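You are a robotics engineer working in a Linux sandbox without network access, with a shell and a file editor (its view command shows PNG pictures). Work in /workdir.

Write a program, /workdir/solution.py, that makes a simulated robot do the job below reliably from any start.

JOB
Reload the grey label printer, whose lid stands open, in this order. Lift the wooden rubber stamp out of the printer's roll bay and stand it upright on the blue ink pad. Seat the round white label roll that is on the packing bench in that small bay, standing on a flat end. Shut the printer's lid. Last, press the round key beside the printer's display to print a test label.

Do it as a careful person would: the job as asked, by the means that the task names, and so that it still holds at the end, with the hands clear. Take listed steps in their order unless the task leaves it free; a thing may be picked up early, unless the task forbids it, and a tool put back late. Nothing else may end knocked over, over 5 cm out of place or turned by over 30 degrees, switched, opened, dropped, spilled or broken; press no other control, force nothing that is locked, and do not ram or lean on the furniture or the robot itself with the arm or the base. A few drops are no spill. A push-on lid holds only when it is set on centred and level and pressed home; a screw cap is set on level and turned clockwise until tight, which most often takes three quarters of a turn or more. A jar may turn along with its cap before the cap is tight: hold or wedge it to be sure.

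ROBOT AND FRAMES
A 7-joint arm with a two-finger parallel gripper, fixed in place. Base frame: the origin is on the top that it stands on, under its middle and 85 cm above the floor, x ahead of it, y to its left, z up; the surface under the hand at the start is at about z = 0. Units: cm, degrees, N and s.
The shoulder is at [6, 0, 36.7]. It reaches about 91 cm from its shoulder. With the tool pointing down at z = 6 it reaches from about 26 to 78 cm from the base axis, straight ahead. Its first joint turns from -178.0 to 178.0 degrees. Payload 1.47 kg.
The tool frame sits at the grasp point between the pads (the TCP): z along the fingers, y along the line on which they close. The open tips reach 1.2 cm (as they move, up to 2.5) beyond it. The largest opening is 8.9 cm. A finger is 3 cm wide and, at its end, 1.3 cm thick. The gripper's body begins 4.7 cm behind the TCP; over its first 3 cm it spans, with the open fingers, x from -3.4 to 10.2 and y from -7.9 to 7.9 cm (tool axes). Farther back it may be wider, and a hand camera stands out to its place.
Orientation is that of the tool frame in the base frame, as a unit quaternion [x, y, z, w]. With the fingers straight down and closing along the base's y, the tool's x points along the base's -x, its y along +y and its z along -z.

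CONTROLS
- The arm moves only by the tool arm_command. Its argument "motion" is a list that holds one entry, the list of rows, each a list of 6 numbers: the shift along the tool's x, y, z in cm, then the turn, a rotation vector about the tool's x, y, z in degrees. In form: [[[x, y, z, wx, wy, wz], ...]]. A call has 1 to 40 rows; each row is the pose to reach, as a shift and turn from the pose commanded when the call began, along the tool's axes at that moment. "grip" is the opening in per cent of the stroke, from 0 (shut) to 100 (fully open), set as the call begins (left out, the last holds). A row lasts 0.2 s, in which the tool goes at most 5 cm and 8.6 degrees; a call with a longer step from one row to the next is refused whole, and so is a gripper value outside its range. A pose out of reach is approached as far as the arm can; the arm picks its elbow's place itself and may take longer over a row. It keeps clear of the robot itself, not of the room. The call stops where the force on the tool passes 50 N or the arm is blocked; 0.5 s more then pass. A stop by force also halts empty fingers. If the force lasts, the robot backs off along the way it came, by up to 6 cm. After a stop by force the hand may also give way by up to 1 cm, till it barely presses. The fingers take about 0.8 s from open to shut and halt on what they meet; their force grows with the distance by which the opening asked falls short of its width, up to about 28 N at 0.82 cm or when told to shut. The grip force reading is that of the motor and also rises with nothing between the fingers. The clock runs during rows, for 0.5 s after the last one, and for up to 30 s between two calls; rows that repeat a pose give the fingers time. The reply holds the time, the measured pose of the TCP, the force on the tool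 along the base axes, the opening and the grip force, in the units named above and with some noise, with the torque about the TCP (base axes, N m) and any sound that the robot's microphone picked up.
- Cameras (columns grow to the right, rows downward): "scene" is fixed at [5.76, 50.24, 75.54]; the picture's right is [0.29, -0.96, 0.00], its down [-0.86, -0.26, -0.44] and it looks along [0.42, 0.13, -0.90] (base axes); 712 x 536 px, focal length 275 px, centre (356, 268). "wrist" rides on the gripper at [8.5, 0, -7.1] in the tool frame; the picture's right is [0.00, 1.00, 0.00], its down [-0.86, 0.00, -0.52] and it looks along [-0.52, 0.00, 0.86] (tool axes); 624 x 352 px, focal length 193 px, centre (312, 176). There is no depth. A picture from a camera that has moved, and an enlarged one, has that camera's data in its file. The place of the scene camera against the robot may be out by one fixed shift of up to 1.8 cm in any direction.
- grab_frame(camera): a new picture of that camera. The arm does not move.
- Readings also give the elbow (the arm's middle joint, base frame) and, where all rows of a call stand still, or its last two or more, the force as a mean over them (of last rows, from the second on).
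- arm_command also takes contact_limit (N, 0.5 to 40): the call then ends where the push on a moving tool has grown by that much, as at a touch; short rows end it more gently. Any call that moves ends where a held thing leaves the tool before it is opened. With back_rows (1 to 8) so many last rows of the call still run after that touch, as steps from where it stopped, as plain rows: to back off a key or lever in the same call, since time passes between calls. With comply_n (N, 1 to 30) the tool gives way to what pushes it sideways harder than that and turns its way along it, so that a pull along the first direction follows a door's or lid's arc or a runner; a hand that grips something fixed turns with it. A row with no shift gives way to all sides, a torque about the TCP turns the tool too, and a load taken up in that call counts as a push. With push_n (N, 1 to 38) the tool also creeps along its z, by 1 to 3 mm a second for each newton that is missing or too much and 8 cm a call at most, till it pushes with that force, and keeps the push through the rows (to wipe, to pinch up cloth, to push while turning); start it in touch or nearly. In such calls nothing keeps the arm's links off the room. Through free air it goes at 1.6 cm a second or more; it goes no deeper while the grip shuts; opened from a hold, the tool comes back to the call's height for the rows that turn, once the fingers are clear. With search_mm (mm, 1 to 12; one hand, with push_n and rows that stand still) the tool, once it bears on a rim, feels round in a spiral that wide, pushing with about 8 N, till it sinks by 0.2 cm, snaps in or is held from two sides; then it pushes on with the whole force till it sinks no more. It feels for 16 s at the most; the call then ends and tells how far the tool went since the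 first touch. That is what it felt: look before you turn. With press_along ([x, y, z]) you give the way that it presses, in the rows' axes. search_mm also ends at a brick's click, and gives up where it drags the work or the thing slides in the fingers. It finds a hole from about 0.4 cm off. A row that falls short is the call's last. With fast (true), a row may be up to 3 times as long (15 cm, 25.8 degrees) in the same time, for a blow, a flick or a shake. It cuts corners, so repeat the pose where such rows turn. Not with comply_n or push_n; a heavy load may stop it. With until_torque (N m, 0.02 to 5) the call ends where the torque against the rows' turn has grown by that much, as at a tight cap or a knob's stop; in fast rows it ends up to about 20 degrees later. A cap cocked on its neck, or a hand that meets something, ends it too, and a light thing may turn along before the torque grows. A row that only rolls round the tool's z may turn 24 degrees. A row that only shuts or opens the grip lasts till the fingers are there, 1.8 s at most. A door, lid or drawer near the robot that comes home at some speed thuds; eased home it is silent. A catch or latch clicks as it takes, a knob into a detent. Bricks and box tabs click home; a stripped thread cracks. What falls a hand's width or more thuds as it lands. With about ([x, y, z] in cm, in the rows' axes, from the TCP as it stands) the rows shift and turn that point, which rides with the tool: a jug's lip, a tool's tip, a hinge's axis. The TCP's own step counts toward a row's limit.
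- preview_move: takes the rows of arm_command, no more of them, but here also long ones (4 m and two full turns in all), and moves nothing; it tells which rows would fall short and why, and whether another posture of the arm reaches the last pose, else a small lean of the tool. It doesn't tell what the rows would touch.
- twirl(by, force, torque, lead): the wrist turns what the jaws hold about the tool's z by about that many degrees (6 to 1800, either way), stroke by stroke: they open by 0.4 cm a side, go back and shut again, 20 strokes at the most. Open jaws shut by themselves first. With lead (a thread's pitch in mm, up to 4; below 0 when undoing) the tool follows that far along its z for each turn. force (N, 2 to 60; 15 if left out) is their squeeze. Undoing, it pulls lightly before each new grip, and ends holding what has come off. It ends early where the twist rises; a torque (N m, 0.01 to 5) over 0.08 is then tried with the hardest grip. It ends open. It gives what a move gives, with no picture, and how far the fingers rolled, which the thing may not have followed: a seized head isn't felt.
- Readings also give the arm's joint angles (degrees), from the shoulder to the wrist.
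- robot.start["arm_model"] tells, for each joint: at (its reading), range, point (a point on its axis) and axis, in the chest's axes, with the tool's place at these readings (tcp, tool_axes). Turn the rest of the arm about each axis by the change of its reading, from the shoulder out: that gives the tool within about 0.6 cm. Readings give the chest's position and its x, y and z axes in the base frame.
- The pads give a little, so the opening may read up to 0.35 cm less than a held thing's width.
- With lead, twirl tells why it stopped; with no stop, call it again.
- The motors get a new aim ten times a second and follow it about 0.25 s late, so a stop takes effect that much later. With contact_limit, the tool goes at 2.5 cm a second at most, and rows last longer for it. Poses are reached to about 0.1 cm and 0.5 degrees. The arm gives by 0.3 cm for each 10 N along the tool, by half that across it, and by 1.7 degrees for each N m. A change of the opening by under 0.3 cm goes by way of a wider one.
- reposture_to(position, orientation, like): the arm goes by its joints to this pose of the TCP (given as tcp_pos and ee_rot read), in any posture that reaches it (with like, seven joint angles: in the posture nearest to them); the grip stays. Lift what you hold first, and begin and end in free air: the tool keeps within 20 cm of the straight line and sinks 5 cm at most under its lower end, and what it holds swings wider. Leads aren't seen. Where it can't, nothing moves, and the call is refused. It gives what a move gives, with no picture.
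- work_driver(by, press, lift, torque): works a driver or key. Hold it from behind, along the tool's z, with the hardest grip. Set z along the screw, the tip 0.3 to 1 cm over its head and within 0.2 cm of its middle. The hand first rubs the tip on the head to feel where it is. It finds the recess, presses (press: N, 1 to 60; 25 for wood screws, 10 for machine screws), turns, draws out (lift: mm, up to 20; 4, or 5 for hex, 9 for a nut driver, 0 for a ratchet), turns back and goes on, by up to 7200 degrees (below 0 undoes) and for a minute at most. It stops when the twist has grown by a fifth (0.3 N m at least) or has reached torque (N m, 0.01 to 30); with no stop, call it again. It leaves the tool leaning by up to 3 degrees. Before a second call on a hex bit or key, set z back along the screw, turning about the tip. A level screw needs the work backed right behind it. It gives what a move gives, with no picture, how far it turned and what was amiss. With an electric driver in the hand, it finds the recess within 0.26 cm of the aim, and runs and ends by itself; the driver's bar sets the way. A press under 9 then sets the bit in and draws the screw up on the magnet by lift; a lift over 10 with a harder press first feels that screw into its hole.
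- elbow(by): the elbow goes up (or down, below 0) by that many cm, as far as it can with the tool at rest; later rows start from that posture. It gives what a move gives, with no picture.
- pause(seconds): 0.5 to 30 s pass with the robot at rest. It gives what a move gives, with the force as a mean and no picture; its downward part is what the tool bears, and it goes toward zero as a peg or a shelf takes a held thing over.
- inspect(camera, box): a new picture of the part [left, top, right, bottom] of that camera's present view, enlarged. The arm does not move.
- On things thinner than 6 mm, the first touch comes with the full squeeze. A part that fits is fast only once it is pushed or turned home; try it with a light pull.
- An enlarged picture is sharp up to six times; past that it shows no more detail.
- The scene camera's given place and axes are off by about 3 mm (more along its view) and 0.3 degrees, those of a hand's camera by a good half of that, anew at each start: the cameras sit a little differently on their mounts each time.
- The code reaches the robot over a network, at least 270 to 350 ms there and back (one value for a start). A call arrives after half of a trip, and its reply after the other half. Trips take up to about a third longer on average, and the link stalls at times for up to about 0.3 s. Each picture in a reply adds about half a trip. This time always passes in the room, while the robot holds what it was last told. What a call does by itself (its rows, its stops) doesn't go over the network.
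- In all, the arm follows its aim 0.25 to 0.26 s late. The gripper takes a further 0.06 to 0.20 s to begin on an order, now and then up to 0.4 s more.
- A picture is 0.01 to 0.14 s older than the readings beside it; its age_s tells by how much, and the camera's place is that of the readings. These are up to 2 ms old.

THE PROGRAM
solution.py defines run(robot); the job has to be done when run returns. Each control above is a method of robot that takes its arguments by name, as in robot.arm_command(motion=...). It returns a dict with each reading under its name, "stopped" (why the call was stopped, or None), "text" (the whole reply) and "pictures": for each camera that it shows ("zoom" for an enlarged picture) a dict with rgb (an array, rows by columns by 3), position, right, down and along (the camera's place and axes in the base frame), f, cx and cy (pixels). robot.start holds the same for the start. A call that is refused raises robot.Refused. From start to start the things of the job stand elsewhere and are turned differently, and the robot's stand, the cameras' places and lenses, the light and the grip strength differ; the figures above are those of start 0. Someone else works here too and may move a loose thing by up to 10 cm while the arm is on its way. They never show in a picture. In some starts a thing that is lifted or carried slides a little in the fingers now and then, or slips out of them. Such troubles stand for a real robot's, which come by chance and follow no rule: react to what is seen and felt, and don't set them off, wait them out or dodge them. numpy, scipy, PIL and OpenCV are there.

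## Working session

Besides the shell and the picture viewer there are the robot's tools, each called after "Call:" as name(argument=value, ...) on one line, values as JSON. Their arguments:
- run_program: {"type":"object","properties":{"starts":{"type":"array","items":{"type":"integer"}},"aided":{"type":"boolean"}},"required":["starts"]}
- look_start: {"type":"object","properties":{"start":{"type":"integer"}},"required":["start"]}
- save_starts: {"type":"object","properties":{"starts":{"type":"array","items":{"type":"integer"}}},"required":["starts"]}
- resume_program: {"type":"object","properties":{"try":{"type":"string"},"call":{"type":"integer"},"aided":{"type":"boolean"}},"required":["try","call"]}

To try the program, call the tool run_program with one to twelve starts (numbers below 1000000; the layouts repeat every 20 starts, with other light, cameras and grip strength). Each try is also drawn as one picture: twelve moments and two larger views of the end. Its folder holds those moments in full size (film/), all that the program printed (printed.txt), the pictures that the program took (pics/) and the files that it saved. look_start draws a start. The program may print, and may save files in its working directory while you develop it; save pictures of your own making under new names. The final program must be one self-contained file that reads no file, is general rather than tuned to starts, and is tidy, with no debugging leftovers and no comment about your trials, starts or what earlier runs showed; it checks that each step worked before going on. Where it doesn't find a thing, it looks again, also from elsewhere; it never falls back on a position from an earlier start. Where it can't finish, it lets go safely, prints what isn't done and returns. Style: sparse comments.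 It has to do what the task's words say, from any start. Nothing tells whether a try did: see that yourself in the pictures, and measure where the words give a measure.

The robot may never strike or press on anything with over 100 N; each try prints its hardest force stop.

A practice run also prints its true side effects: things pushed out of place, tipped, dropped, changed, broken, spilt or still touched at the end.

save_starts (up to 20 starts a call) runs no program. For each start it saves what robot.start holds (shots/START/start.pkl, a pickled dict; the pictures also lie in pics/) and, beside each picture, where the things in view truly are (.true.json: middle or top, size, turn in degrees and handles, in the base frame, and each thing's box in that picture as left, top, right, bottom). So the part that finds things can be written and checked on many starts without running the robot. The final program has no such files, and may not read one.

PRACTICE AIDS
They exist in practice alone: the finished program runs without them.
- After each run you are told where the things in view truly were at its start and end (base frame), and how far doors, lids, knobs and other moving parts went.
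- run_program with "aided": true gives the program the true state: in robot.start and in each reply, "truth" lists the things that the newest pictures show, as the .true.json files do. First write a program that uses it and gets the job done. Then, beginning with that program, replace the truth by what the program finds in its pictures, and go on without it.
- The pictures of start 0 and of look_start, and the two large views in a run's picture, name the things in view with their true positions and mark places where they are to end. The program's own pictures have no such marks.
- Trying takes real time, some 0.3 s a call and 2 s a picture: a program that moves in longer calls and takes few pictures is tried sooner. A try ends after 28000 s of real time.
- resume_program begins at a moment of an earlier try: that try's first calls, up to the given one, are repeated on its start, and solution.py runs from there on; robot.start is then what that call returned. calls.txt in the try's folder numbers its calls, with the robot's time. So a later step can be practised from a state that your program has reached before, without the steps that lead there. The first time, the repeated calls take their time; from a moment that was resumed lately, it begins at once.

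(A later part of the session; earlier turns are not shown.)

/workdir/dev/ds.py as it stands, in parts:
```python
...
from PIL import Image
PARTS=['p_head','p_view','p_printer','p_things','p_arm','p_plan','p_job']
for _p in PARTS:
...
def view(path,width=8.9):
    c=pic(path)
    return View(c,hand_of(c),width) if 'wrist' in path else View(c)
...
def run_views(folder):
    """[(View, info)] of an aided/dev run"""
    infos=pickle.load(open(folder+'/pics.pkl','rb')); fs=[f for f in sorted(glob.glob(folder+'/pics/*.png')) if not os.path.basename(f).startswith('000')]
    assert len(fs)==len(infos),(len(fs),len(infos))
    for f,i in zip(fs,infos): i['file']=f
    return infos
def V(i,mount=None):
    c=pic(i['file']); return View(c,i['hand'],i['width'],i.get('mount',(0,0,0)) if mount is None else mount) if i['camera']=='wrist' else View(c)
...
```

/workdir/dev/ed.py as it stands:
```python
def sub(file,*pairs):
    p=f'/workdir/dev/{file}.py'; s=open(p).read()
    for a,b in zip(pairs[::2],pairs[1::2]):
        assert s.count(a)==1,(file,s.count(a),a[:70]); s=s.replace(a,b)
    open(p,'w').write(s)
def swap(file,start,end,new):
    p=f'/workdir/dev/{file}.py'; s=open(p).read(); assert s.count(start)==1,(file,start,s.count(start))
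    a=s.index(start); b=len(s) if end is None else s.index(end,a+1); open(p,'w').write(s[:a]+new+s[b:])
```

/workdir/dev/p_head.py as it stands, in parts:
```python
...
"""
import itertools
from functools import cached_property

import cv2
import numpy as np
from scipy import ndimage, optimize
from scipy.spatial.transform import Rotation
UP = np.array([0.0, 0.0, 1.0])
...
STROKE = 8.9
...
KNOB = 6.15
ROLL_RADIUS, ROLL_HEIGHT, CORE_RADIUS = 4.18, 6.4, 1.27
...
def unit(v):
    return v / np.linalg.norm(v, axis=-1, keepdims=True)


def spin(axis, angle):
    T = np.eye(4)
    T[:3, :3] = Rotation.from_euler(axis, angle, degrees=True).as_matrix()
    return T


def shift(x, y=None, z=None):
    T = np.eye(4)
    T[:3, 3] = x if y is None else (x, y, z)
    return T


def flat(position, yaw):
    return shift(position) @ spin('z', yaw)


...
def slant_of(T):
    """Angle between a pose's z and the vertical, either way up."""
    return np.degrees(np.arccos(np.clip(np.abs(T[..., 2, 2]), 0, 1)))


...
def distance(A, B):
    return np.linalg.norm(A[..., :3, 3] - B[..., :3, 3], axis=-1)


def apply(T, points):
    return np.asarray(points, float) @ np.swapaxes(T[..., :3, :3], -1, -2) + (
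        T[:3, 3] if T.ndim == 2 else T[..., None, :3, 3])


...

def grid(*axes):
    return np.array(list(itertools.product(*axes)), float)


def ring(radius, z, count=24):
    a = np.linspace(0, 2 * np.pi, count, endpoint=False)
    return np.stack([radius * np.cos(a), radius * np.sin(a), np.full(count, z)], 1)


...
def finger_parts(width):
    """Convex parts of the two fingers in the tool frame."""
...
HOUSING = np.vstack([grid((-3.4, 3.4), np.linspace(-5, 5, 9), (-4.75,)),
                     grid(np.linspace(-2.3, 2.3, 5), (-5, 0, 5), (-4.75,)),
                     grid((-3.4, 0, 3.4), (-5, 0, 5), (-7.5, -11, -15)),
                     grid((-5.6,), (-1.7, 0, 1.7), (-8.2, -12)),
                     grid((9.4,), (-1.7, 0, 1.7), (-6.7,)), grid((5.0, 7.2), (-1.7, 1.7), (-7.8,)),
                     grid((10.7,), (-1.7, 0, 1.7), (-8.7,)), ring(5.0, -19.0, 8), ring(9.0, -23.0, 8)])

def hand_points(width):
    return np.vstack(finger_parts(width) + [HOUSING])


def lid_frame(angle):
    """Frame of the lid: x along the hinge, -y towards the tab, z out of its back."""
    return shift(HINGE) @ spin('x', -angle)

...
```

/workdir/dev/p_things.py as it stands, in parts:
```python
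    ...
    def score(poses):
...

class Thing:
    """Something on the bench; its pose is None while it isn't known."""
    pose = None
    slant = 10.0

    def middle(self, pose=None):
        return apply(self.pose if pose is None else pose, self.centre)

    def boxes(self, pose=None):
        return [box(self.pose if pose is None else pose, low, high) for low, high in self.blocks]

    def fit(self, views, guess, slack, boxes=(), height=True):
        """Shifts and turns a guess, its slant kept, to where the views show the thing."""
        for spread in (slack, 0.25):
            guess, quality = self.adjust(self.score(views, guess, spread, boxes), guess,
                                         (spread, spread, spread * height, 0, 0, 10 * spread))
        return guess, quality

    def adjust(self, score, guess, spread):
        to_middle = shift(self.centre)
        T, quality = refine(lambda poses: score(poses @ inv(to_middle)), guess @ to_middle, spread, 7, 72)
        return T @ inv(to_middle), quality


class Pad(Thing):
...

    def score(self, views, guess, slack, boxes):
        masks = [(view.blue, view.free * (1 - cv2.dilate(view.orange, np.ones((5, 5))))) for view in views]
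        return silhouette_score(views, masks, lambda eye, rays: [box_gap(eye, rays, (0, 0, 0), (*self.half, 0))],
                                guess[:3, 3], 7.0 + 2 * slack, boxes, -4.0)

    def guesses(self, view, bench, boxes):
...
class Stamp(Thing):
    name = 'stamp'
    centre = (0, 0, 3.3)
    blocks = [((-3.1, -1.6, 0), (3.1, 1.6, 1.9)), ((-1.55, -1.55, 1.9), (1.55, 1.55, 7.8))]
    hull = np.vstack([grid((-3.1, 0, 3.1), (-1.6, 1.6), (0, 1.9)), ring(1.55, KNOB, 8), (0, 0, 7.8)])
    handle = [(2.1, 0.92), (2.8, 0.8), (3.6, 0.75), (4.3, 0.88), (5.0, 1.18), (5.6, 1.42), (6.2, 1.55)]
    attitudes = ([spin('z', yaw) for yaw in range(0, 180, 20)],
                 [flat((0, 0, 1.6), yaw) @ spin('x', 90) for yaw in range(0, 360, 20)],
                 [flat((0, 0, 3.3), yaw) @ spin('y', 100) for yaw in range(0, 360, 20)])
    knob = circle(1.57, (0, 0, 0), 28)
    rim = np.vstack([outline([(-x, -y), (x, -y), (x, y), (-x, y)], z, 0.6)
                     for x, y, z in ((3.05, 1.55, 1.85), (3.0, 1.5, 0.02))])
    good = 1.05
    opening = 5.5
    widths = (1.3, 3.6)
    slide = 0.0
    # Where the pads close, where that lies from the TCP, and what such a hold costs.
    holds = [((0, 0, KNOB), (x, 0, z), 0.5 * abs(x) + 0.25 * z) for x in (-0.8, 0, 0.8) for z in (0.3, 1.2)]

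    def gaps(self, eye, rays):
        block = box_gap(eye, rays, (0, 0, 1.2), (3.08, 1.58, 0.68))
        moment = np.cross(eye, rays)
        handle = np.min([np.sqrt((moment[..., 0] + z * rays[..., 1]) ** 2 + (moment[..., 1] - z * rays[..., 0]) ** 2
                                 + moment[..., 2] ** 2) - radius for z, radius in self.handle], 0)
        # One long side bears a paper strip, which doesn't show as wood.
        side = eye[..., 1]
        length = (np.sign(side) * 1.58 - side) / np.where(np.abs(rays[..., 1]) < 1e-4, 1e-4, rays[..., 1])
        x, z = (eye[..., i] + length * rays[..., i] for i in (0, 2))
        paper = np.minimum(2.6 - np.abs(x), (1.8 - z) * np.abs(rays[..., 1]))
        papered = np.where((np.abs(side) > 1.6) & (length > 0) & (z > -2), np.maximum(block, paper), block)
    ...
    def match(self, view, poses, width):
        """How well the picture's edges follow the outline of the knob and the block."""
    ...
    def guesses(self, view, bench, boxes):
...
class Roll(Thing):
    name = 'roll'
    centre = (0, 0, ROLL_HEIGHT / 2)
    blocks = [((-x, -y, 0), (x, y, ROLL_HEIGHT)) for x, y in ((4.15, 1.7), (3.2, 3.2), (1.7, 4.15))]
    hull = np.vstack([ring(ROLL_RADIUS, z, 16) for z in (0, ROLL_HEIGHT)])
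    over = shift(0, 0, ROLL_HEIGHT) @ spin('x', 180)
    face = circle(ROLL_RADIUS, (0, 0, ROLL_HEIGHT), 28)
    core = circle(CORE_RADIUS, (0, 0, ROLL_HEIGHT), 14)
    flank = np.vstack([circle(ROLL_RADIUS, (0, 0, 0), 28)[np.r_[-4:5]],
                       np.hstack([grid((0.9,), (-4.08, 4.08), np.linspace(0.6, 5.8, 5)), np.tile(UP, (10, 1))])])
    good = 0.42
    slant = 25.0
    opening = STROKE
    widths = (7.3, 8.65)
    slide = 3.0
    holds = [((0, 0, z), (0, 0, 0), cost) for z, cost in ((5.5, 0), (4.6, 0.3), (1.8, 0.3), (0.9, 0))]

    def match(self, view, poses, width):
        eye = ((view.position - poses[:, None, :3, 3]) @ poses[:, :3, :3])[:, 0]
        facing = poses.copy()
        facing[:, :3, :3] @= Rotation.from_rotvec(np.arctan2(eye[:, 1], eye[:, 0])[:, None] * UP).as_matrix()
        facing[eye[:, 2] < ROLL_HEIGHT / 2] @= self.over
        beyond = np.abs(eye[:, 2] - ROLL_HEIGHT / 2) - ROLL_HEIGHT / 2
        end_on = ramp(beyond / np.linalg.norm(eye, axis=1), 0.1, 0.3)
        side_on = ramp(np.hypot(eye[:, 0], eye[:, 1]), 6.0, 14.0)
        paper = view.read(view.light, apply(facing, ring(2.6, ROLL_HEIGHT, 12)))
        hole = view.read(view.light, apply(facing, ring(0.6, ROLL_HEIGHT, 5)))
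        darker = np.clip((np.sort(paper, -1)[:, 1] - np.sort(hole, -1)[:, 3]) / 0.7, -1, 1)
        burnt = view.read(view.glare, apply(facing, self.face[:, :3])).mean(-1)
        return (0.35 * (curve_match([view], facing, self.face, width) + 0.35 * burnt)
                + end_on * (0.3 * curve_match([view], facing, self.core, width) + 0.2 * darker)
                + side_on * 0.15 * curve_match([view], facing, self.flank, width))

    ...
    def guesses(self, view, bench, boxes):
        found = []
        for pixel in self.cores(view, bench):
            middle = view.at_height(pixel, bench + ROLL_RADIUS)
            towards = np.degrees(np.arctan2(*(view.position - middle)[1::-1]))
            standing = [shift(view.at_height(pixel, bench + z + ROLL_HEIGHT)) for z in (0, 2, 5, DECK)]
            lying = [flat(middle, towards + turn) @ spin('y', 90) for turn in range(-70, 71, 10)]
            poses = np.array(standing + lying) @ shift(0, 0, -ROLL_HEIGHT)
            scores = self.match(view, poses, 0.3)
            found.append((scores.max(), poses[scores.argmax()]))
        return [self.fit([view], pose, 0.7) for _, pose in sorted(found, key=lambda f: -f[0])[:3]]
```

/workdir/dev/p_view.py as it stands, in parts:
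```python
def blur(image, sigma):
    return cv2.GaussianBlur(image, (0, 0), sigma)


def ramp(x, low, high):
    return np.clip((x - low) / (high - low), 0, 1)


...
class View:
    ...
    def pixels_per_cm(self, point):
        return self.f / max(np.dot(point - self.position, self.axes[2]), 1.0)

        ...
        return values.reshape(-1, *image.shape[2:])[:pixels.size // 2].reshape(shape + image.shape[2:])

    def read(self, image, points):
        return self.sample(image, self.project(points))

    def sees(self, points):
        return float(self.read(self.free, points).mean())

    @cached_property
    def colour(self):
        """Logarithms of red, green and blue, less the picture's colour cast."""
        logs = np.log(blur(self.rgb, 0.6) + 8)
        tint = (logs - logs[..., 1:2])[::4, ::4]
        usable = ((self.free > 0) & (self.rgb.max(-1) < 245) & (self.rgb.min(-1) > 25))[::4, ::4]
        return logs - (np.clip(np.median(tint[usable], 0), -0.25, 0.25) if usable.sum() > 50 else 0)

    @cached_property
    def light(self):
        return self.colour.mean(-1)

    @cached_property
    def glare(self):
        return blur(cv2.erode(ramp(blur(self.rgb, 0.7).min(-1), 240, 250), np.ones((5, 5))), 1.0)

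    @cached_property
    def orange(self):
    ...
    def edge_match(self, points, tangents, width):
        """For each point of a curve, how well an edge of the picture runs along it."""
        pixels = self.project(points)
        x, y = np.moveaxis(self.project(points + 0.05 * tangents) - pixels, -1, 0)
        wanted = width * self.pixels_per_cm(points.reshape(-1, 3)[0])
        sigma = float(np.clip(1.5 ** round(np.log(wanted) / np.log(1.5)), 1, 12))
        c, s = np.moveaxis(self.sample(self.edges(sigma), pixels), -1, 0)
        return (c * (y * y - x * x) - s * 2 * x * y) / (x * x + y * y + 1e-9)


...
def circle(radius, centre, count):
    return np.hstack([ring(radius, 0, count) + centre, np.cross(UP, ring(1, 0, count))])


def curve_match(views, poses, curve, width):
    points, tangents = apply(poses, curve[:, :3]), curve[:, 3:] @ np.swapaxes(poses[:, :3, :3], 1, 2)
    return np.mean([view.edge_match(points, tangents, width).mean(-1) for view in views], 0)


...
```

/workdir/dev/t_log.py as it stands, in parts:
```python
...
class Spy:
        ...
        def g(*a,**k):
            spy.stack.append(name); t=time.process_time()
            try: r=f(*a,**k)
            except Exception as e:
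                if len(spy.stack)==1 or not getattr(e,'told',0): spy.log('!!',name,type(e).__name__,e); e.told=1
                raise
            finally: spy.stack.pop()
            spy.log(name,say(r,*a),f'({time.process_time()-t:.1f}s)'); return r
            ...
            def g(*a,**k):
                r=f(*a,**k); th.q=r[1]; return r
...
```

View /tmp/a.png

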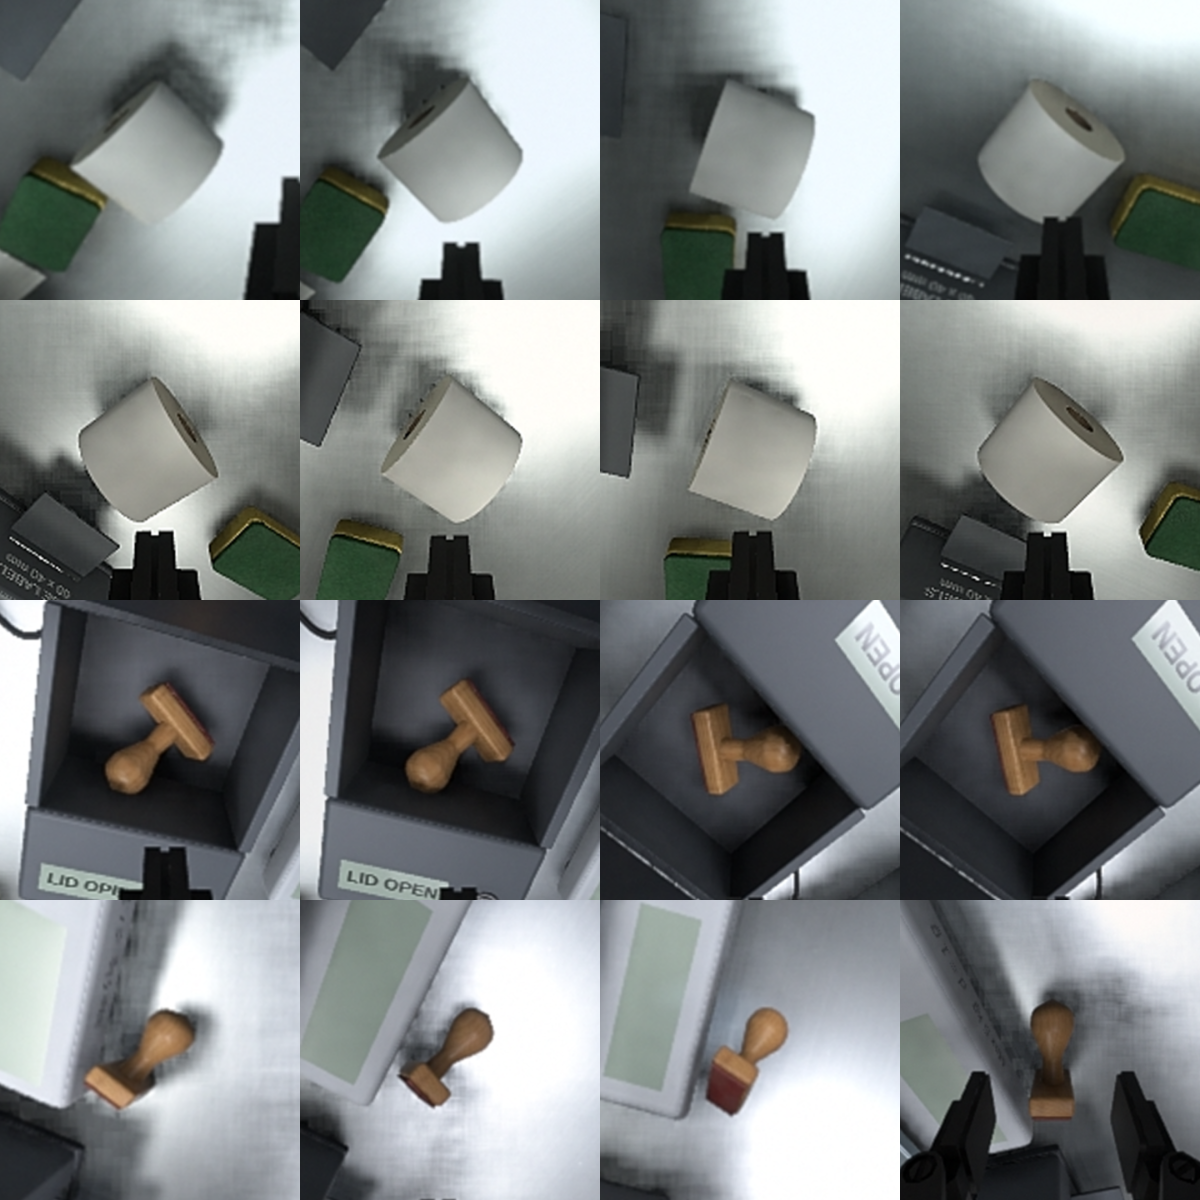

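```bash
cd /workdir; cat > /tmp/e.py <<'E'
exec(open('/workdir/dev/ed.py').read())
sub('p_head',"import itertools\nfrom functools","import itertools\nfrom collections import namedtuple\nfrom functools",
"from scipy import ndimage, optimize","from scipy import ndimage",
"""def grid(*axes):
""","""def lifted(T, length):
    \"\"\"Tool poses raised as steeply as the gap between the fingers allows.\"\"\"
    out, y = np.array(T), T[..., :3, 1]
    out[..., :3, 3] += length * unit(UP - y[..., 2:] * y)
    return out


def grid(*axes):
""",
"""def hand_points(width):
    return np.vstack(finger_parts(width) + [HOUSING])
""","""def hand_points(width):
    return np.vstack(finger_parts(width) + [HOUSING])


def opening_for(width):
    return min(width + 2.4, STROKE)
""")
sub('p_things',
"""class Thing:
    \"\"\"Something on the bench; its pose is None while it isn't known.\"\"\"
    pose = None
    slant = 10.0
""",
"""# Where the pads close on a thing and along which line (None: anywhere round its axis), how wide it is
# there, how far the tips may reach past that point, how far beside the pads' middle, and at what cost.
Grip = namedtuple('Grip', 'point line width depths asides cost')


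class Thing:
    \"\"\"Something on the bench; its pose is None while it isn't known.\"\"\"
    pose = None
    set_down = False

    def best_sight(self, pose):
        \"\"\"An axis, and the angle to it from which the thing is measured best.\"\"\"
        return UP, 10.0
""",
"""    blocks = [((-3.1, -1.6, 0), (3.1, 1.6, 1.9)), ((-1.55, -1.55, 1.9), (1.55, 1.55, 7.8))]
""","""    blocks = [((-3.1, -1.6, 0), (3.1, 1.6, 1.9)), ((-0.9, -0.9, 1.9), (0.9, 0.9, 4.8)),
              ((-1.4, -1.4, 4.8), (1.4, 1.4, 7.8))]
""",
"[flat((0, 0, 3.3), yaw) @ spin('y', 100) for yaw","[flat((0, 0, 3.5), yaw) @ spin('y', 108) for yaw",
"""    opening = 5.5
    widths = (1.3, 3.6)
    slide = 0.0
    # Where the pads close, where that lies from the TCP, and what such a hold costs.
    holds = [((0, 0, KNOB), (x, 0, z), 0.5 * abs(x) + 0.25 * z) for x in (-0.8, 0, 0.8) for z in (0.3, 1.2)]
""","""    slide = 0.0
    skews = (0, -20, 20)
    grips = ([Grip((0, 0, KNOB), None, 3.1, (2.2, 1.4, 0.75), (-0.8, 0, 0.8), 0.0)]
             + [Grip((x, y, 0.95), (0, 0, 1), 1.9, (0.6, 1.4), (0,), 3.0) for x, y in grid((-2.8, 2.8), (-1, 1))]
             + [Grip((x, 0, 0.95), (0, 1, 0), 3.2, (0.75, 1.4), (0,), 2.0) for x in (-2.2, 2.2)]
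             + [Grip((0, y, 0.95), (1, 0, 0), 6.2, (0.6, 1.4), (0,), 2.0) for y in (-1, 1)])
""",
"""    slant = 25.0
    opening = STROKE
    widths = (7.3, 8.65)
    slide = 3.0
    holds = [((0, 0, z), (0, 0, 0), cost) for z, cost in ((5.5, 0), (4.6, 0.3), (1.8, 0.3), (0.9, 0))]
""","""    slide = 3.0
    skews = (0,)
    attitudes = ([np.eye(4)], [flat((0, 0, ROLL_RADIUS), yaw) @ spin('y', 90) for yaw in range(0, 180, 15)])
    grips = ([Grip((0, 0, z), None, 8.25, (1.4, 0.8), (0,), cost)
              for z, cost in ((5.5, 0), (0.9, 0), (4.6, 0.3), (1.8, 0.3), (3.2, 0.6))]
             + [Grip(point, (0, 0, 1), ROLL_HEIGHT, (1.0,), (0,), 2.0) for point in ring(2.6, ROLL_HEIGHT / 2, 8)])

    def best_sight(self, pose):
        return (UP, 25.0) if pose is None or slant_of(pose) < 45 else (pose[:3, 2], 52.0)
""")
swap('p_things',"    flank = np.vstack([circle(ROLL_RADIUS","    good = 0.42",
"""    flank = np.vstack([circle(ROLL_RADIUS, (0, 0, 0), 28)[np.r_[-5:6]],
                       np.hstack([grid((0.7,), (-4.12, 4.12), np.linspace(0.6, 5.8, 7)), np.tile(UP, (14, 1))])])
    side = np.vstack([flank, face[np.r_[-5:6]]])
    skin = np.vstack([circle(ROLL_RADIUS, (0, 0, z), 20)[np.r_[-3:4], :3] for z in (1.3, 3.2, 5.1)])
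""")
swap('p_things',"        end_on = ramp(beyond /","    def score(self, views, guess, slack, boxes):\n        return lambda poses: np.mean([self.match",
"""        end_on = ramp(beyond / np.linalg.norm(eye, axis=1), 0.2, 0.6)
        total = np.zeros(len(poses))
        if end_on.max() > 0:
            paper = view.read(view.light, apply(facing, ring(2.6, ROLL_HEIGHT, 12)))
            hole = view.read(view.light, apply(facing, ring(0.6, ROLL_HEIGHT, 5)))
            darker = np.clip((np.sort(paper, -1)[:, 1] - np.sort(hole, -1)[:, 3]) / 0.6, -1, 1)
            burnt = view.read(view.glare, apply(facing, self.face[:, :3])).mean(-1)
            side_on = ramp(np.hypot(eye[:, 0], eye[:, 1]), 6.0, 14.0)
            total += end_on * (0.35 * (curve_match([view], facing, self.face, width) + 0.35 * burnt)
                               + 0.3 * curve_match([view], facing, self.core, width) + 0.2 * darker
                               + 0.15 * side_on * curve_match([view], facing, self.flank, width))
        if end_on.min() < 1:
            burnt = view.read(view.glare, apply(facing, self.side[:, :3])).mean(-1)
            plain = view.read(view.plain, apply(facing, self.skin)).mean(-1)
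            total += (1 - end_on) * (0.8 * curve_match([view], facing, self.side, width) + 0.1 * burnt
                                     + 0.5 * plain - 0.4)
        return total

""")
sub('p_view',"""    @cached_property
    def orange(self):
""","""    @cached_property
    def plain(self):
        \"\"\"1 where the picture is light, colourless and smooth.\"\"\"
        slope = np.hypot(*np.gradient(blur(self.light, 1.0)))
        return (ramp(np.ptp(cv2.blur(self.colour, (3, 3)), axis=-1), 0.35, 0.2) * ramp(slope, 0.08, 0.04)
                * ramp(self.light - np.median(self.light[self.free > 0]), -0.9, -0.4) * self.free).astype(np.float32)

    @cached_property
    def orange(self):
""")
sub('p_things',"""        return [self.fit([view], pose, 0.7) for _, pose in sorted(found, key=lambda f: -f[0])[:3]]
""","""        found = [self.fit([view], pose, 0.7) for _, pose in sorted(found, key=lambda f: -f[0])[:3]]
        return found if any(quality > 1.2 * self.good for _, quality in found) else found + self.lying(view, bench)

    def lying(self, view, bench):
        \"\"\"The best fits of a roll on its side, sought all over the nearer part of the view.\"\"\"
        near = view.position * (1, 1, 0) + grid(np.arange(-45, 45, 1.3), np.arange(-45, 45, 1.3), (bench + ROLL_RADIUS,))
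        near = near[view.read(view.plain, near[:, None] + ring(1.8, 0, 6)).min(-1) > 0.5]
        turns = np.array([T @ shift(-np.array(self.centre)) for T in self.attitudes[1]])
        turns[:, 2, 3] = 0
        poses, found = np.tile(turns, (len(near), 1, 1)), []
        poses[:, :3, 3] += np.repeat(near, len(turns), 0)
        if len(poses):
            scores = np.concatenate([self.match(view, part, 0.45) for part in np.array_split(poses, 1 + len(poses) // 3000)])
            for _ in range(3):
                best = poses[scores.argmax()]
                found.append(self.fit([view], best, 0.7, height=False))
                scores[distance(poses, best) < 8] = -1
        return found
""")
sub('p_view',"wanted = width * self.pixels_per_cm(points.reshape(-1, 3)[0])","wanted = width * self.pixels_per_cm(points[len(points) // 2, 0])")
E
python /tmp/e.py; cat > /tmp/a.py <<'E'
exec(open('/workdir/dev/ds.py').read())
r=Roll()
for n,t0 in ((40,140),(43,520)):
    k=0
    for i in run_views(f'runs/012_start{n}'):
        if i['clock']>t0 and k<11:
            v=V(i); c=np.array(i['truth']['label roll']['centre'])
            if v.sees(c+ring(4,0,6))>.9 and np.linalg.norm(c-v.position)<(45 if i['camera']=='wrist' else 100) and (k<2 or i['camera']=='wrist'):
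                t=time.time(); g=sorted(r.guesses(v,i['printer'][2,3],()),key=lambda f:-f[1]); k+=1
                print(n,round(i['clock']),i['camera'][0],'d%.0f'%np.linalg.norm(c-v.position),' '.join(f'{q:.2f}/{np.linalg.norm(r.middle(P)-c):.1f}/{slant_of(P):.0f}' for P,q in g[:3]),'%.1fs'%(time.time()-t))
E
python /tmp/a.py
```

```text
40 141 w d34 0.41/0.1/90 0.30/27.7/90 0.30/24.7/90 0.9s
40 141 s d80 0.51/1.6/90 0.41/39.7/0 0.36/37.6/0 0.7s
40 146 w d26 0.51/0.1/90 0.28/26.8/90 0.27/26.5/90 0.8s
40 156 w d26 0.43/0.2/90 0.31/50.4/90 0.30/23.4/90 0.8s
40 160 w d27 0.36/0.2/90 0.35/0.2/90 0.21/34.0/0 0.8s
40 171 w d45 0.52/0.4/90 0.40/41.8/0 0.38/38.4/0 0.5s
40 181 w d28 0.45/0.1/90 0.33/69.3/90 0.31/48.8/90 1.0s
40 186 w d27 0.42/0.2/90 0.33/64.6/90 0.30/62.5/90 0.9s
40 195 w d27 0.41/0.2/90 0.26/81.0/90 0.22/16.0/90 0.9s
40 200 w d26 0.27/73.0/90 0.25/68.3/90 0.22/19.8/90 0.8s
40 206 w d40 0.53/0.4/90 0.39/39.9/0 0.35/42.7/90 0.4s
43 536 s d83 0.40/39.2/90 0.38/56.4/0 0.35/49.1/0 1.8s
43 542 w d40 0.40/37.8/0 0.39/0.4/90 0.36/33.8/0 1.0s
43 547 w d27 0.28/28.3/90 0.25/29.6/90 0.22/11.7/90 1.0s
43 552 w d27 0.45/0.2/90 0.42/0.2/90 0.29/54.1/90 0.9s
43 568 w d27 0.32/55.3/90 0.30/27.1/90 0.30/18.0/0 1.0s
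43 572 w d27 0.41/0.4/90 0.37/0.2/90 0.29/37.7/90 0.9s
43 578 w d38 0.57/0.4/90 0.38/35.3/0 0.36/39.4/90 0.5s
43 582 w d27 0.46/0.5/90 0.41/0.2/90 0.23/63.0/90 0.9s
43 587 w d27 0.34/24.3/90 0.33/68.7/90 0.32/18.1/0 0.9s
43 597 w d38 0.56/0.2/90 0.42/37.9/0 0.39/35.4/0 0.4s
43 619 w d41 0.42/0.3/90 0.35/35.0/0 0.34/50.6/0 0.9s
```

```bash
cd /workdir/dev && wc -l p_*.py t_*.py && cat mk.sh ed.py && cat p_head.py p_view.py
```

```text
  161 p_arm.py
  213 p_head.py
  528 p_job.py
  133 p_plan.py
   63 p_printer.py
  273 p_things.py
  201 p_view.py
   50 t_base.py
   21 t_drop.py
   77 t_log.py
 1720 total
#!/bin/bash
cd /workdir/dev; cat p_head.py p_view.py p_printer.py p_things.py p_arm.py p_plan.py p_job.py "$@" > ../solution.py; python -m pyflakes ../solution.py 2>/dev/null | head; python -c "compile(open('../solution.py').read(),'s','exec')"; wc -l ../solution.py
def sub(file,*pairs):
    p=f'/workdir/dev/{file}.py'; s=open(p).read()
    for a,b in zip(pairs[::2],pairs[1::2]):
        assert s.count(a)==1,(file,s.count(a),a[:70]); s=s.replace(a,b)
    open(p,'w').write(s)
def swap(file,start,end,new):
    p=f'/workdir/dev/{file}.py'; s=open(p).read(); assert s.count(start)==1,(file,start,s.count(start))
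    a=s.index(start); b=len(s) if end is None else s.index(end,a+1); open(p,'w').write(s[:a]+new+s[b:])
"""Reload the label printer: stamp onto the ink pad, roll into the bay, lid shut, key pressed.

Lengths are in cm and angles in degrees. A pose is a 4 x 4 matrix in the base frame.
"""
import itertools
from collections import namedtuple
from functools import cached_property

import cv2
import numpy as np
from scipy import ndimage
from scipy.spatial.transform import Rotation

UP = np.array([0.0, 0.0, 1.0])
CAMERA = np.array([8.5, 0.0, -7.1])
STROKE = 8.9

# Printer frame: origin on the bench under the bay's middle, y towards the hinge.
DECK = 10.0
BAY_FLOOR = 1.2
HINGE = np.array([0.0, 6.6, 10.4])
LID_OPEN = 110.0
LID_BACK = 0.95
KEY = np.array([4.5, -11.3, 10.2])

# The stamp's and the roll's frames stand on the middle of the foot.
KNOB = 6.15
ROLL_RADIUS, ROLL_HEIGHT, CORE_RADIUS = 4.18, 6.4, 1.27
PAD_HEIGHT = 1.4


class Trouble(Exception):
    """A step went wrong and has to be looked at afresh."""


class GiveUp(Exception):
    """The job can't be finished."""


def wrap(angle, period=360.0):
    return (angle + period / 2) % period - period / 2


def unit(v):
    return v / np.linalg.norm(v, axis=-1, keepdims=True)


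def spin(axis, angle):
    T = np.eye(4)
    T[:3, :3] = Rotation.from_euler(axis, angle, degrees=True).as_matrix()
    return T


def shift(x, y=None, z=None):
    T = np.eye(4)
    T[:3, 3] = x if y is None else (x, y, z)
    return T


def flat(position, yaw):
    return shift(position) @ spin('z', yaw)


def tool(position, heading, tilt=0.0, lean=0.0):
    """Fingers down, camera towards heading; tilt raises the camera's side."""
    return flat(position, heading) @ spin('x', 180) @ spin('y', tilt) @ spin('x', lean)


def tool_angles(T):
    heading, pitch, roll = Rotation.from_matrix(T[:3, :3]).as_euler('ZYX', degrees=True)
    return heading, -pitch, wrap(roll - 180)


def yaw_of(T):
    return np.degrees(np.arctan2(T[..., 1, 0], T[..., 0, 0]))


def slant_of(T):
    """Angle between a pose's z and the vertical, either way up."""
    return np.degrees(np.arccos(np.clip(np.abs(T[..., 2, 2]), 0, 1)))


def turn_between(A, B):
    cosine = ((A[..., :3, :3] * B[..., :3, :3]).sum((-1, -2)) - 1) / 2
    return np.degrees(np.arccos(np.clip(cosine, -1, 1)))


def turn_between_axes(a, b):
    return np.degrees(np.arccos(np.clip((a * b).sum(-1), -1, 1)))


def distance(A, B):
    return np.linalg.norm(A[..., :3, 3] - B[..., :3, 3], axis=-1)


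def apply(T, points):
    return np.asarray(points, float) @ np.swapaxes(T[..., :3, :3], -1, -2) + (
        T[:3, 3] if T.ndim == 2 else T[..., None, :3, 3])


def inv(T):
    return np.linalg.inv(T)


def raised(T, dz):
    return shift(0, 0, dz) @ T


def backed(T, length):
    """Tool poses drawn back on the level, away from the camera's side."""
    out = np.array(T)
    out[..., :2, 3] -= length * unit(T[..., :2, 0])
    return out


def lifted(T, length):
    """Tool poses raised as steeply as the gap between the fingers allows."""
    out, y = np.array(T), T[..., :3, 1]
    out[..., :3, 3] += length * unit(UP - y[..., 2:] * y)
    return out


def grid(*axes):
    return np.array(list(itertools.product(*axes)), float)


def ring(radius, z, count=24):
    a = np.linspace(0, 2 * np.pi, count, endpoint=False)
    return np.stack([radius * np.cos(a), radius * np.sin(a), np.full(count, z)], 1)


def finger_tip(width):
    """How far the pads reach beyond the TCP at this opening."""
    return np.sqrt(5.47 ** 2 - (width / 2 - 0.89) ** 2) - 2.96


def finger_parts(width):
    """Convex parts of the two fingers in the tool frame."""
    h, tip = width / 2, finger_tip(width)
    parts = [grid((-1.6, 0, 1.6), (h, h + 0.7), (tip - 4.0, tip - 2.0, tip)),
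             grid((-0.9, 0.9), (h + 0.6, h + 1.35), (tip - 4.7, tip - 2.8, tip - 0.85)),
             np.vstack([grid((-1.4, 1.4), (h + 0.5, h + 1.7), (tip - 4.2,)),
                        grid((-0.8, 0.8), (h + 2.3, h + 3.2), (tip - 6.2,)),
                        grid((-1.4, 1.4), (1.4,), (-7.0,))]),
             np.vstack([grid((-0.7, 0.7), (6.5, 7.5), (-4.5,)), grid((-0.7, 0.7), (6.5, 8.5), (-7.0,))])]
    return parts + [p * (1, -1, 1) for p in parts]


HOUSING = np.vstack([grid((-3.4, 3.4), np.linspace(-5, 5, 9), (-4.75,)),
                     grid(np.linspace(-2.3, 2.3, 5), (-5, 0, 5), (-4.75,)),
                     grid((-3.4, 0, 3.4), (-5, 0, 5), (-7.5, -11, -15)),
                     grid((-5.6,), (-1.7, 0, 1.7), (-8.2, -12)),
                     grid((9.4,), (-1.7, 0, 1.7), (-6.7,)), grid((5.0, 7.2), (-1.7, 1.7), (-7.8,)),
                     grid((10.7,), (-1.7, 0, 1.7), (-8.7,)), ring(5.0, -19.0, 8), ring(9.0, -23.0, 8)])


def hand_points(width):
    return np.vstack(finger_parts(width) + [HOUSING])


def opening_for(width):
    return min(width + 2.4, STROKE)


def lid_frame(angle):
    """Frame of the lid: x along the hinge, -y towards the tab, z out of its back."""
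    return shift(HINGE) @ spin('x', -angle)


def box(frame, low, high):
    low, high = np.array(low, float), np.array(high, float)
    return inv(frame @ shift((low + high) / 2)), (high - low) / 2


def printer_boxes(printer, lid_angle):
    lid = printer @ lid_frame(lid_angle)
    return [box(printer, (-7.5, -14.1, 0), (7.5, -5.8, DECK + 0.05)),
            box(printer, (-7.5, -5.8, 0), (-6.6, 6.7, DECK)),
            box(printer, (6.6, -5.8, 0), (7.5, 6.7, DECK)),
            box(printer, (-7.5, 5.85, 0), (7.5, 6.7, DECK)),
            box(printer, (-7.5, -6, -3), (7.5, 6.7, BAY_FLOOR)),
            box(printer, (-3.7, -19.4, 0), (3.7, -14, 5.0)),
            box(lid, (-7.5, -12.4, -0.25), (7.5, 0, LID_BACK)),
            box(lid, (-2.3, -14.0, 0.4), (2.3, -12.2, 1.2))]


def clearance(points, boxes, floor):
    """Least distance from each cloud of points to the boxes and the floor; below 0 inside."""
    points = np.asarray(points, np.float32)
    columns = points.reshape(-1, 3).T
    least = columns[2] - floor
    for to_box, half in boxes:
        to_box = to_box.astype(np.float32)
        d = np.abs(to_box[:3, :3] @ columns + to_box[:3, 3:]) - half.astype(np.float32)[:, None]
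        least = np.minimum(least, np.sqrt((np.maximum(d, 0) ** 2).sum(0)) + np.minimum(d.max(0), 0))
    return least.reshape(points.shape[:-1]).min(-1)


def between(start, poses, step, turn):
    """The poses on straight lines through the given ones, at most step and turn apart."""
    out = []
    for goal in poses:
        move = goal[:3, 3] - start[:3, 3]
        twist = Rotation.from_matrix(start[:3, :3].T @ goal[:3, :3]).as_rotvec()
        count = int(max(1, np.ceil(np.linalg.norm(move) / step),
                        np.ceil(np.degrees(np.linalg.norm(twist)) / turn)))
        for part in np.arange(1, count + 1) / count:
            T = shift(start[:3, 3] + part * move)
            T[:3, :3] = start[:3, :3] @ Rotation.from_rotvec(part * twist).as_matrix()
            out.append(T)
        start = goal
    return out



def blur(image, sigma):
    return cv2.GaussianBlur(image, (0, 0), sigma)


def ramp(x, low, high):
    return np.clip((x - low) / (high - low), 0, 1)


def blobs(mask, least):
    """Pixels (column, row) of each connected patch of a mask, largest first."""
    count, labels, stats, _ = cv2.connectedComponentsWithStats(mask.astype(np.uint8))
    order = 1 + np.argsort(-stats[1:count, cv2.CC_STAT_AREA])
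    return [np.argwhere(labels == i)[:, ::-1].astype(float)
            for i in order[:60] if stats[i, cv2.CC_STAT_AREA] >= least]


class View:
    """A picture with its camera; 'free' is 1 where the hand doesn't hide the room."""

    def __init__(self, picture, hand=None, width=None, mount=(0, 0, 0)):
        self.rgb = np.asarray(picture['rgb'], np.float32)
        self.position = np.array(picture['position'], float)
        self.axes = np.array([picture[name] for name in ('right', 'down', 'along')], float)
        self.f = float(picture['f'])
        self.centre = np.array([picture['cx'], picture['cy']]) - 0.5
        self.free = np.ones(self.rgb.shape[:2], np.float32)
        self.edge_maps = {}
        if hand is not None:
            self.position -= hand[:3, :3] @ mount
            palm = grid((-3.0, 3.0), (-5, 5), (-4.85, -6.5))
            for part in finger_parts(width) + [palm]:
                part = (part[:, None] + grid(*[(-0.2, 0.2)] * 3)).reshape(-1, 3)
                corners = np.clip(self.project(apply(hand, part)), -9000, 9000).astype(np.int32)
                cv2.fillConvexPoly(self.free, cv2.convexHull(corners), 0)

    def project(self, points):
        d = (np.asarray(points) - self.position) @ self.axes.T
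        return self.centre + self.f * d[..., :2] / np.maximum(d[..., 2:], 0.3)

    def rays(self, pixels):
        d = (np.asarray(pixels) - self.centre) / self.f
        return unit(d @ self.axes[:2] + self.axes[2])

    def at_height(self, pixels, z):
        rays = self.rays(pixels)
        return self.position + rays * (z - self.position[2]) / np.minimum(rays[..., 2:], -0.02)

    def pixels_per_cm(self, point):
        return self.f / max(np.dot(point - self.position, self.axes[2]), 1.0)

    def sample(self, image, pixels):
        shape = pixels.shape[:-1]
        flat_pixels = np.resize(pixels.astype(np.float32), (-(-pixels.size // 2048), 1024, 2))
        values = cv2.remap(image, flat_pixels, None, cv2.INTER_LINEAR)
        return values.reshape(-1, *image.shape[2:])[:pixels.size // 2].reshape(shape + image.shape[2:])

    def read(self, image, points):
        return self.sample(image, self.project(points))

    def sees(self, points):
        return float(self.read(self.free, points).mean())

    @cached_property
    def colour(self):
        """Logarithms of red, green and blue, less the picture's colour cast."""
        logs = np.log(blur(self.rgb, 0.6) + 8)
        tint = (logs - logs[..., 1:2])[::4, ::4]
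        usable = ((self.free > 0) & (self.rgb.max(-1) < 245) & (self.rgb.min(-1) > 25))[::4, ::4]
        return logs - (np.clip(np.median(tint[usable], 0), -0.25, 0.25) if usable.sum() > 50 else 0)

    @cached_property
    def light(self):
        return self.colour.mean(-1)

    @cached_property
    def glare(self):
        return blur(cv2.erode(ramp(blur(self.rgb, 0.7).min(-1), 240, 250), np.ones((5, 5))), 1.0)

    @cached_property
    def plain(self):
        """1 where the picture is light, colourless and smooth."""
        slope = np.hypot(*np.gradient(blur(self.light, 1.0)))
        return (ramp(np.ptp(cv2.blur(self.colour, (3, 3)), axis=-1), 0.35, 0.2) * ramp(slope, 0.08, 0.04)
                * ramp(self.light - np.median(self.light[self.free > 0]), -0.9, -0.4) * self.free).astype(np.float32)

    @cached_property
    def orange(self):
        r, g, b = np.moveaxis(self.colour, -1, 0)
        redness = (r - g) / np.maximum(r - b, 0.1)
        wood = ramp(r - b, 0.2, 0.5) * ramp(redness, 0.1, 0.25) * ramp(redness, 0.9, 0.75)
        # Overexposed wood turns pale yellow.
        red, _, blue = np.moveaxis(blur(self.rgb, 0.6), -1, 0)
        pale = ramp(red, 235, 248) * ramp(np.minimum(r - b, np.log((red + 8) / (blue + 8))), 0.12, 0.2)
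        return np.maximum(wood, pale * ramp(redness, 0.9, 0.75))

    @cached_property
    def blue(self):
        r, g, b = np.moveaxis(self.colour, -1, 0)
        return ramp(b - r, 0.25, 0.55) * ramp((b - g) / np.maximum(b - r, 0.1), 0.15, 0.35)

    def edges(self, sigma):
        """Strength of the edges, with their doubled direction, whatever the local contrast."""
        if sigma not in self.edge_maps:
            smooth = blur(self.rgb, sigma)
            gx, gy = (cv2.Sobel(smooth, cv2.CV_32F, *d) * (sigma / 8) for d in ((1, 0), (0, 1)))
            energy = (gx * gx + gy * gy).mean(-1)
            grain = 0.015 * (blur(smooth.mean(-1), 2.5 * sigma) + 20)
            scale = self.free / (energy + 2 * blur(energy, 2.5 * sigma) + grain ** 2)
            self.edge_maps[sigma] = np.dstack([(gx * gx - gy * gy).mean(-1) * scale,
                                               2 * (gx * gy).mean(-1) * scale])
        return self.edge_maps[sigma]

    def edge_match(self, points, tangents, width):
        """For each point of a curve, how well an edge of the picture runs along it."""
        pixels = self.project(points)
        x, y = np.moveaxis(self.project(points + 0.05 * tangents) - pixels, -1, 0)
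        wanted = width * self.pixels_per_cm(points[len(points) // 2, 0])
        sigma = float(np.clip(1.5 ** round(np.log(wanted) / np.log(1.5)), 1, 12))
        c, s = np.moveaxis(self.sample(self.edges(sigma), pixels), -1, 0)
        return (c * (y * y - x * x) - s * 2 * x * y) / (x * x + y * y + 1e-9)


def nudged(T, steps):
    """T shifted by steps[:, :3] and turned about its origin by the rotation vectors steps[:, 3:]."""
    out = np.tile(T, (len(steps), 1, 1))
    out[:, :3, :3] = Rotation.from_rotvec(steps[:, 3:], degrees=True).as_matrix() @ T[:3, :3]
    out[:, :3, 3] += steps[:, :3]
    return out


def refine(score, T, spread, rounds=8, count=120):
    """Climbs to the pose with the best score by random trials, from the given spread per axis."""
    random = np.random.default_rng(0)
    spread = np.array(spread, float)
    mean, shape = np.zeros(6), np.eye(6)
    weights = np.log(count // 6 + 1) - np.log(np.arange(1, count // 6 + 1))
    weights /= weights.sum()
    for _ in range(rounds):
        steps = random.standard_normal((count, 6)) @ np.linalg.cholesky(shape).T
        steps[0] = 0
        best = steps[np.argsort(-score(nudged(T, (mean + steps) * spread)))[:len(weights)]]
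        mean = mean + weights @ best
        shape = 0.25 * shape + 0.75 * (best.T * weights) @ best
    T = nudged(T, (mean * spread)[None])
    return T[0], float(score(T)[0])


def polyline(corners, step):
    """Points and tangents along the lines through the corners."""
    corners, parts = np.array(corners, float), []
    for a, b in zip(corners, corners[1:]):
        count = int(np.ceil(np.linalg.norm(b - a) / step))
        parts += [np.hstack([a + (b - a) * (i + 0.5) / count, unit(b - a)]) for i in range(count)]
    return np.array(parts)


def outline(corners, z, step, closed=True):
    return polyline([(x, y, z) for x, y in corners + corners[:closed]], step)


def circle(radius, centre, count):
    return np.hstack([ring(radius, 0, count) + centre, np.cross(UP, ring(1, 0, count))])


def curve_match(views, poses, curve, width):
    points, tangents = apply(poses, curve[:, :3]), curve[:, 3:] @ np.swapaxes(poses[:, :3, :3], 1, 2)
    return np.mean([view.edge_match(points, tangents, width).mean(-1) for view in views], 0)


def contrast(views, poses, bright, dark, full):
    """From -1 to 1: how much brighter each of the first points is than its partner."""
    return np.mean([np.clip((view.read(view.light, apply(poses, bright))
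                             - view.read(view.light, apply(poses, dark))) / full, -1, 1).mean(-1)
                    for view in views], 0)


def mount_error(picture, hand):
    """How far the hand's camera misplaces things, in the tool's axes, told from the open fingers' outline."""
    lines = [[(1.42, 4.44, 0.95), (-1.13, 4.44, 0.98), (-1.27, 4.44, -2.61)], [(1.61, 5.15, 0.97), (1.67, 5.15, -2.97)],
             [(1.39, 5.94, -3.81), (1.5, 6.62, -4.56)], [(3.02, 0.0, -4.93), (3.02, 2.33, -4.93)]]
    curve = np.vstack([polyline(line, step) for line, step in zip(lines, (0.45, 0.5, 0.2, 0.35))])
    curve = np.vstack([curve, curve * (1, -1, 1, 1, -1, 1)])
    view, error = View(picture), np.eye(4)
    for width, spread in ((0.2, 0.25), (0.05, 0.08)):
        error, quality = refine(lambda poses: curve_match([view], hand @ poses, curve, width), error,
                                (spread, spread, spread, 0, 0, 0))
    return error[:3, 3] if quality > 0.28 and np.abs(error[:3, 3]).max() < 0.8 else None


def orange_spots(view, height):
    """Middle pixels of the orange spots within reach that have about the stamp's size."""
    found = []
    for spot in blobs(view.orange * view.free > 0.5, 6):
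        middle = view.at_height(spot.mean(0), height + 3)
        scale = view.pixels_per_cm(middle)
        if (3 < len(spot) / scale ** 2 < 120 and np.ptp(spot, axis=0).max() / scale < 24
                and np.linalg.norm(middle) < 115):
            found.append(spot.mean(0))
    return found[:8]
```

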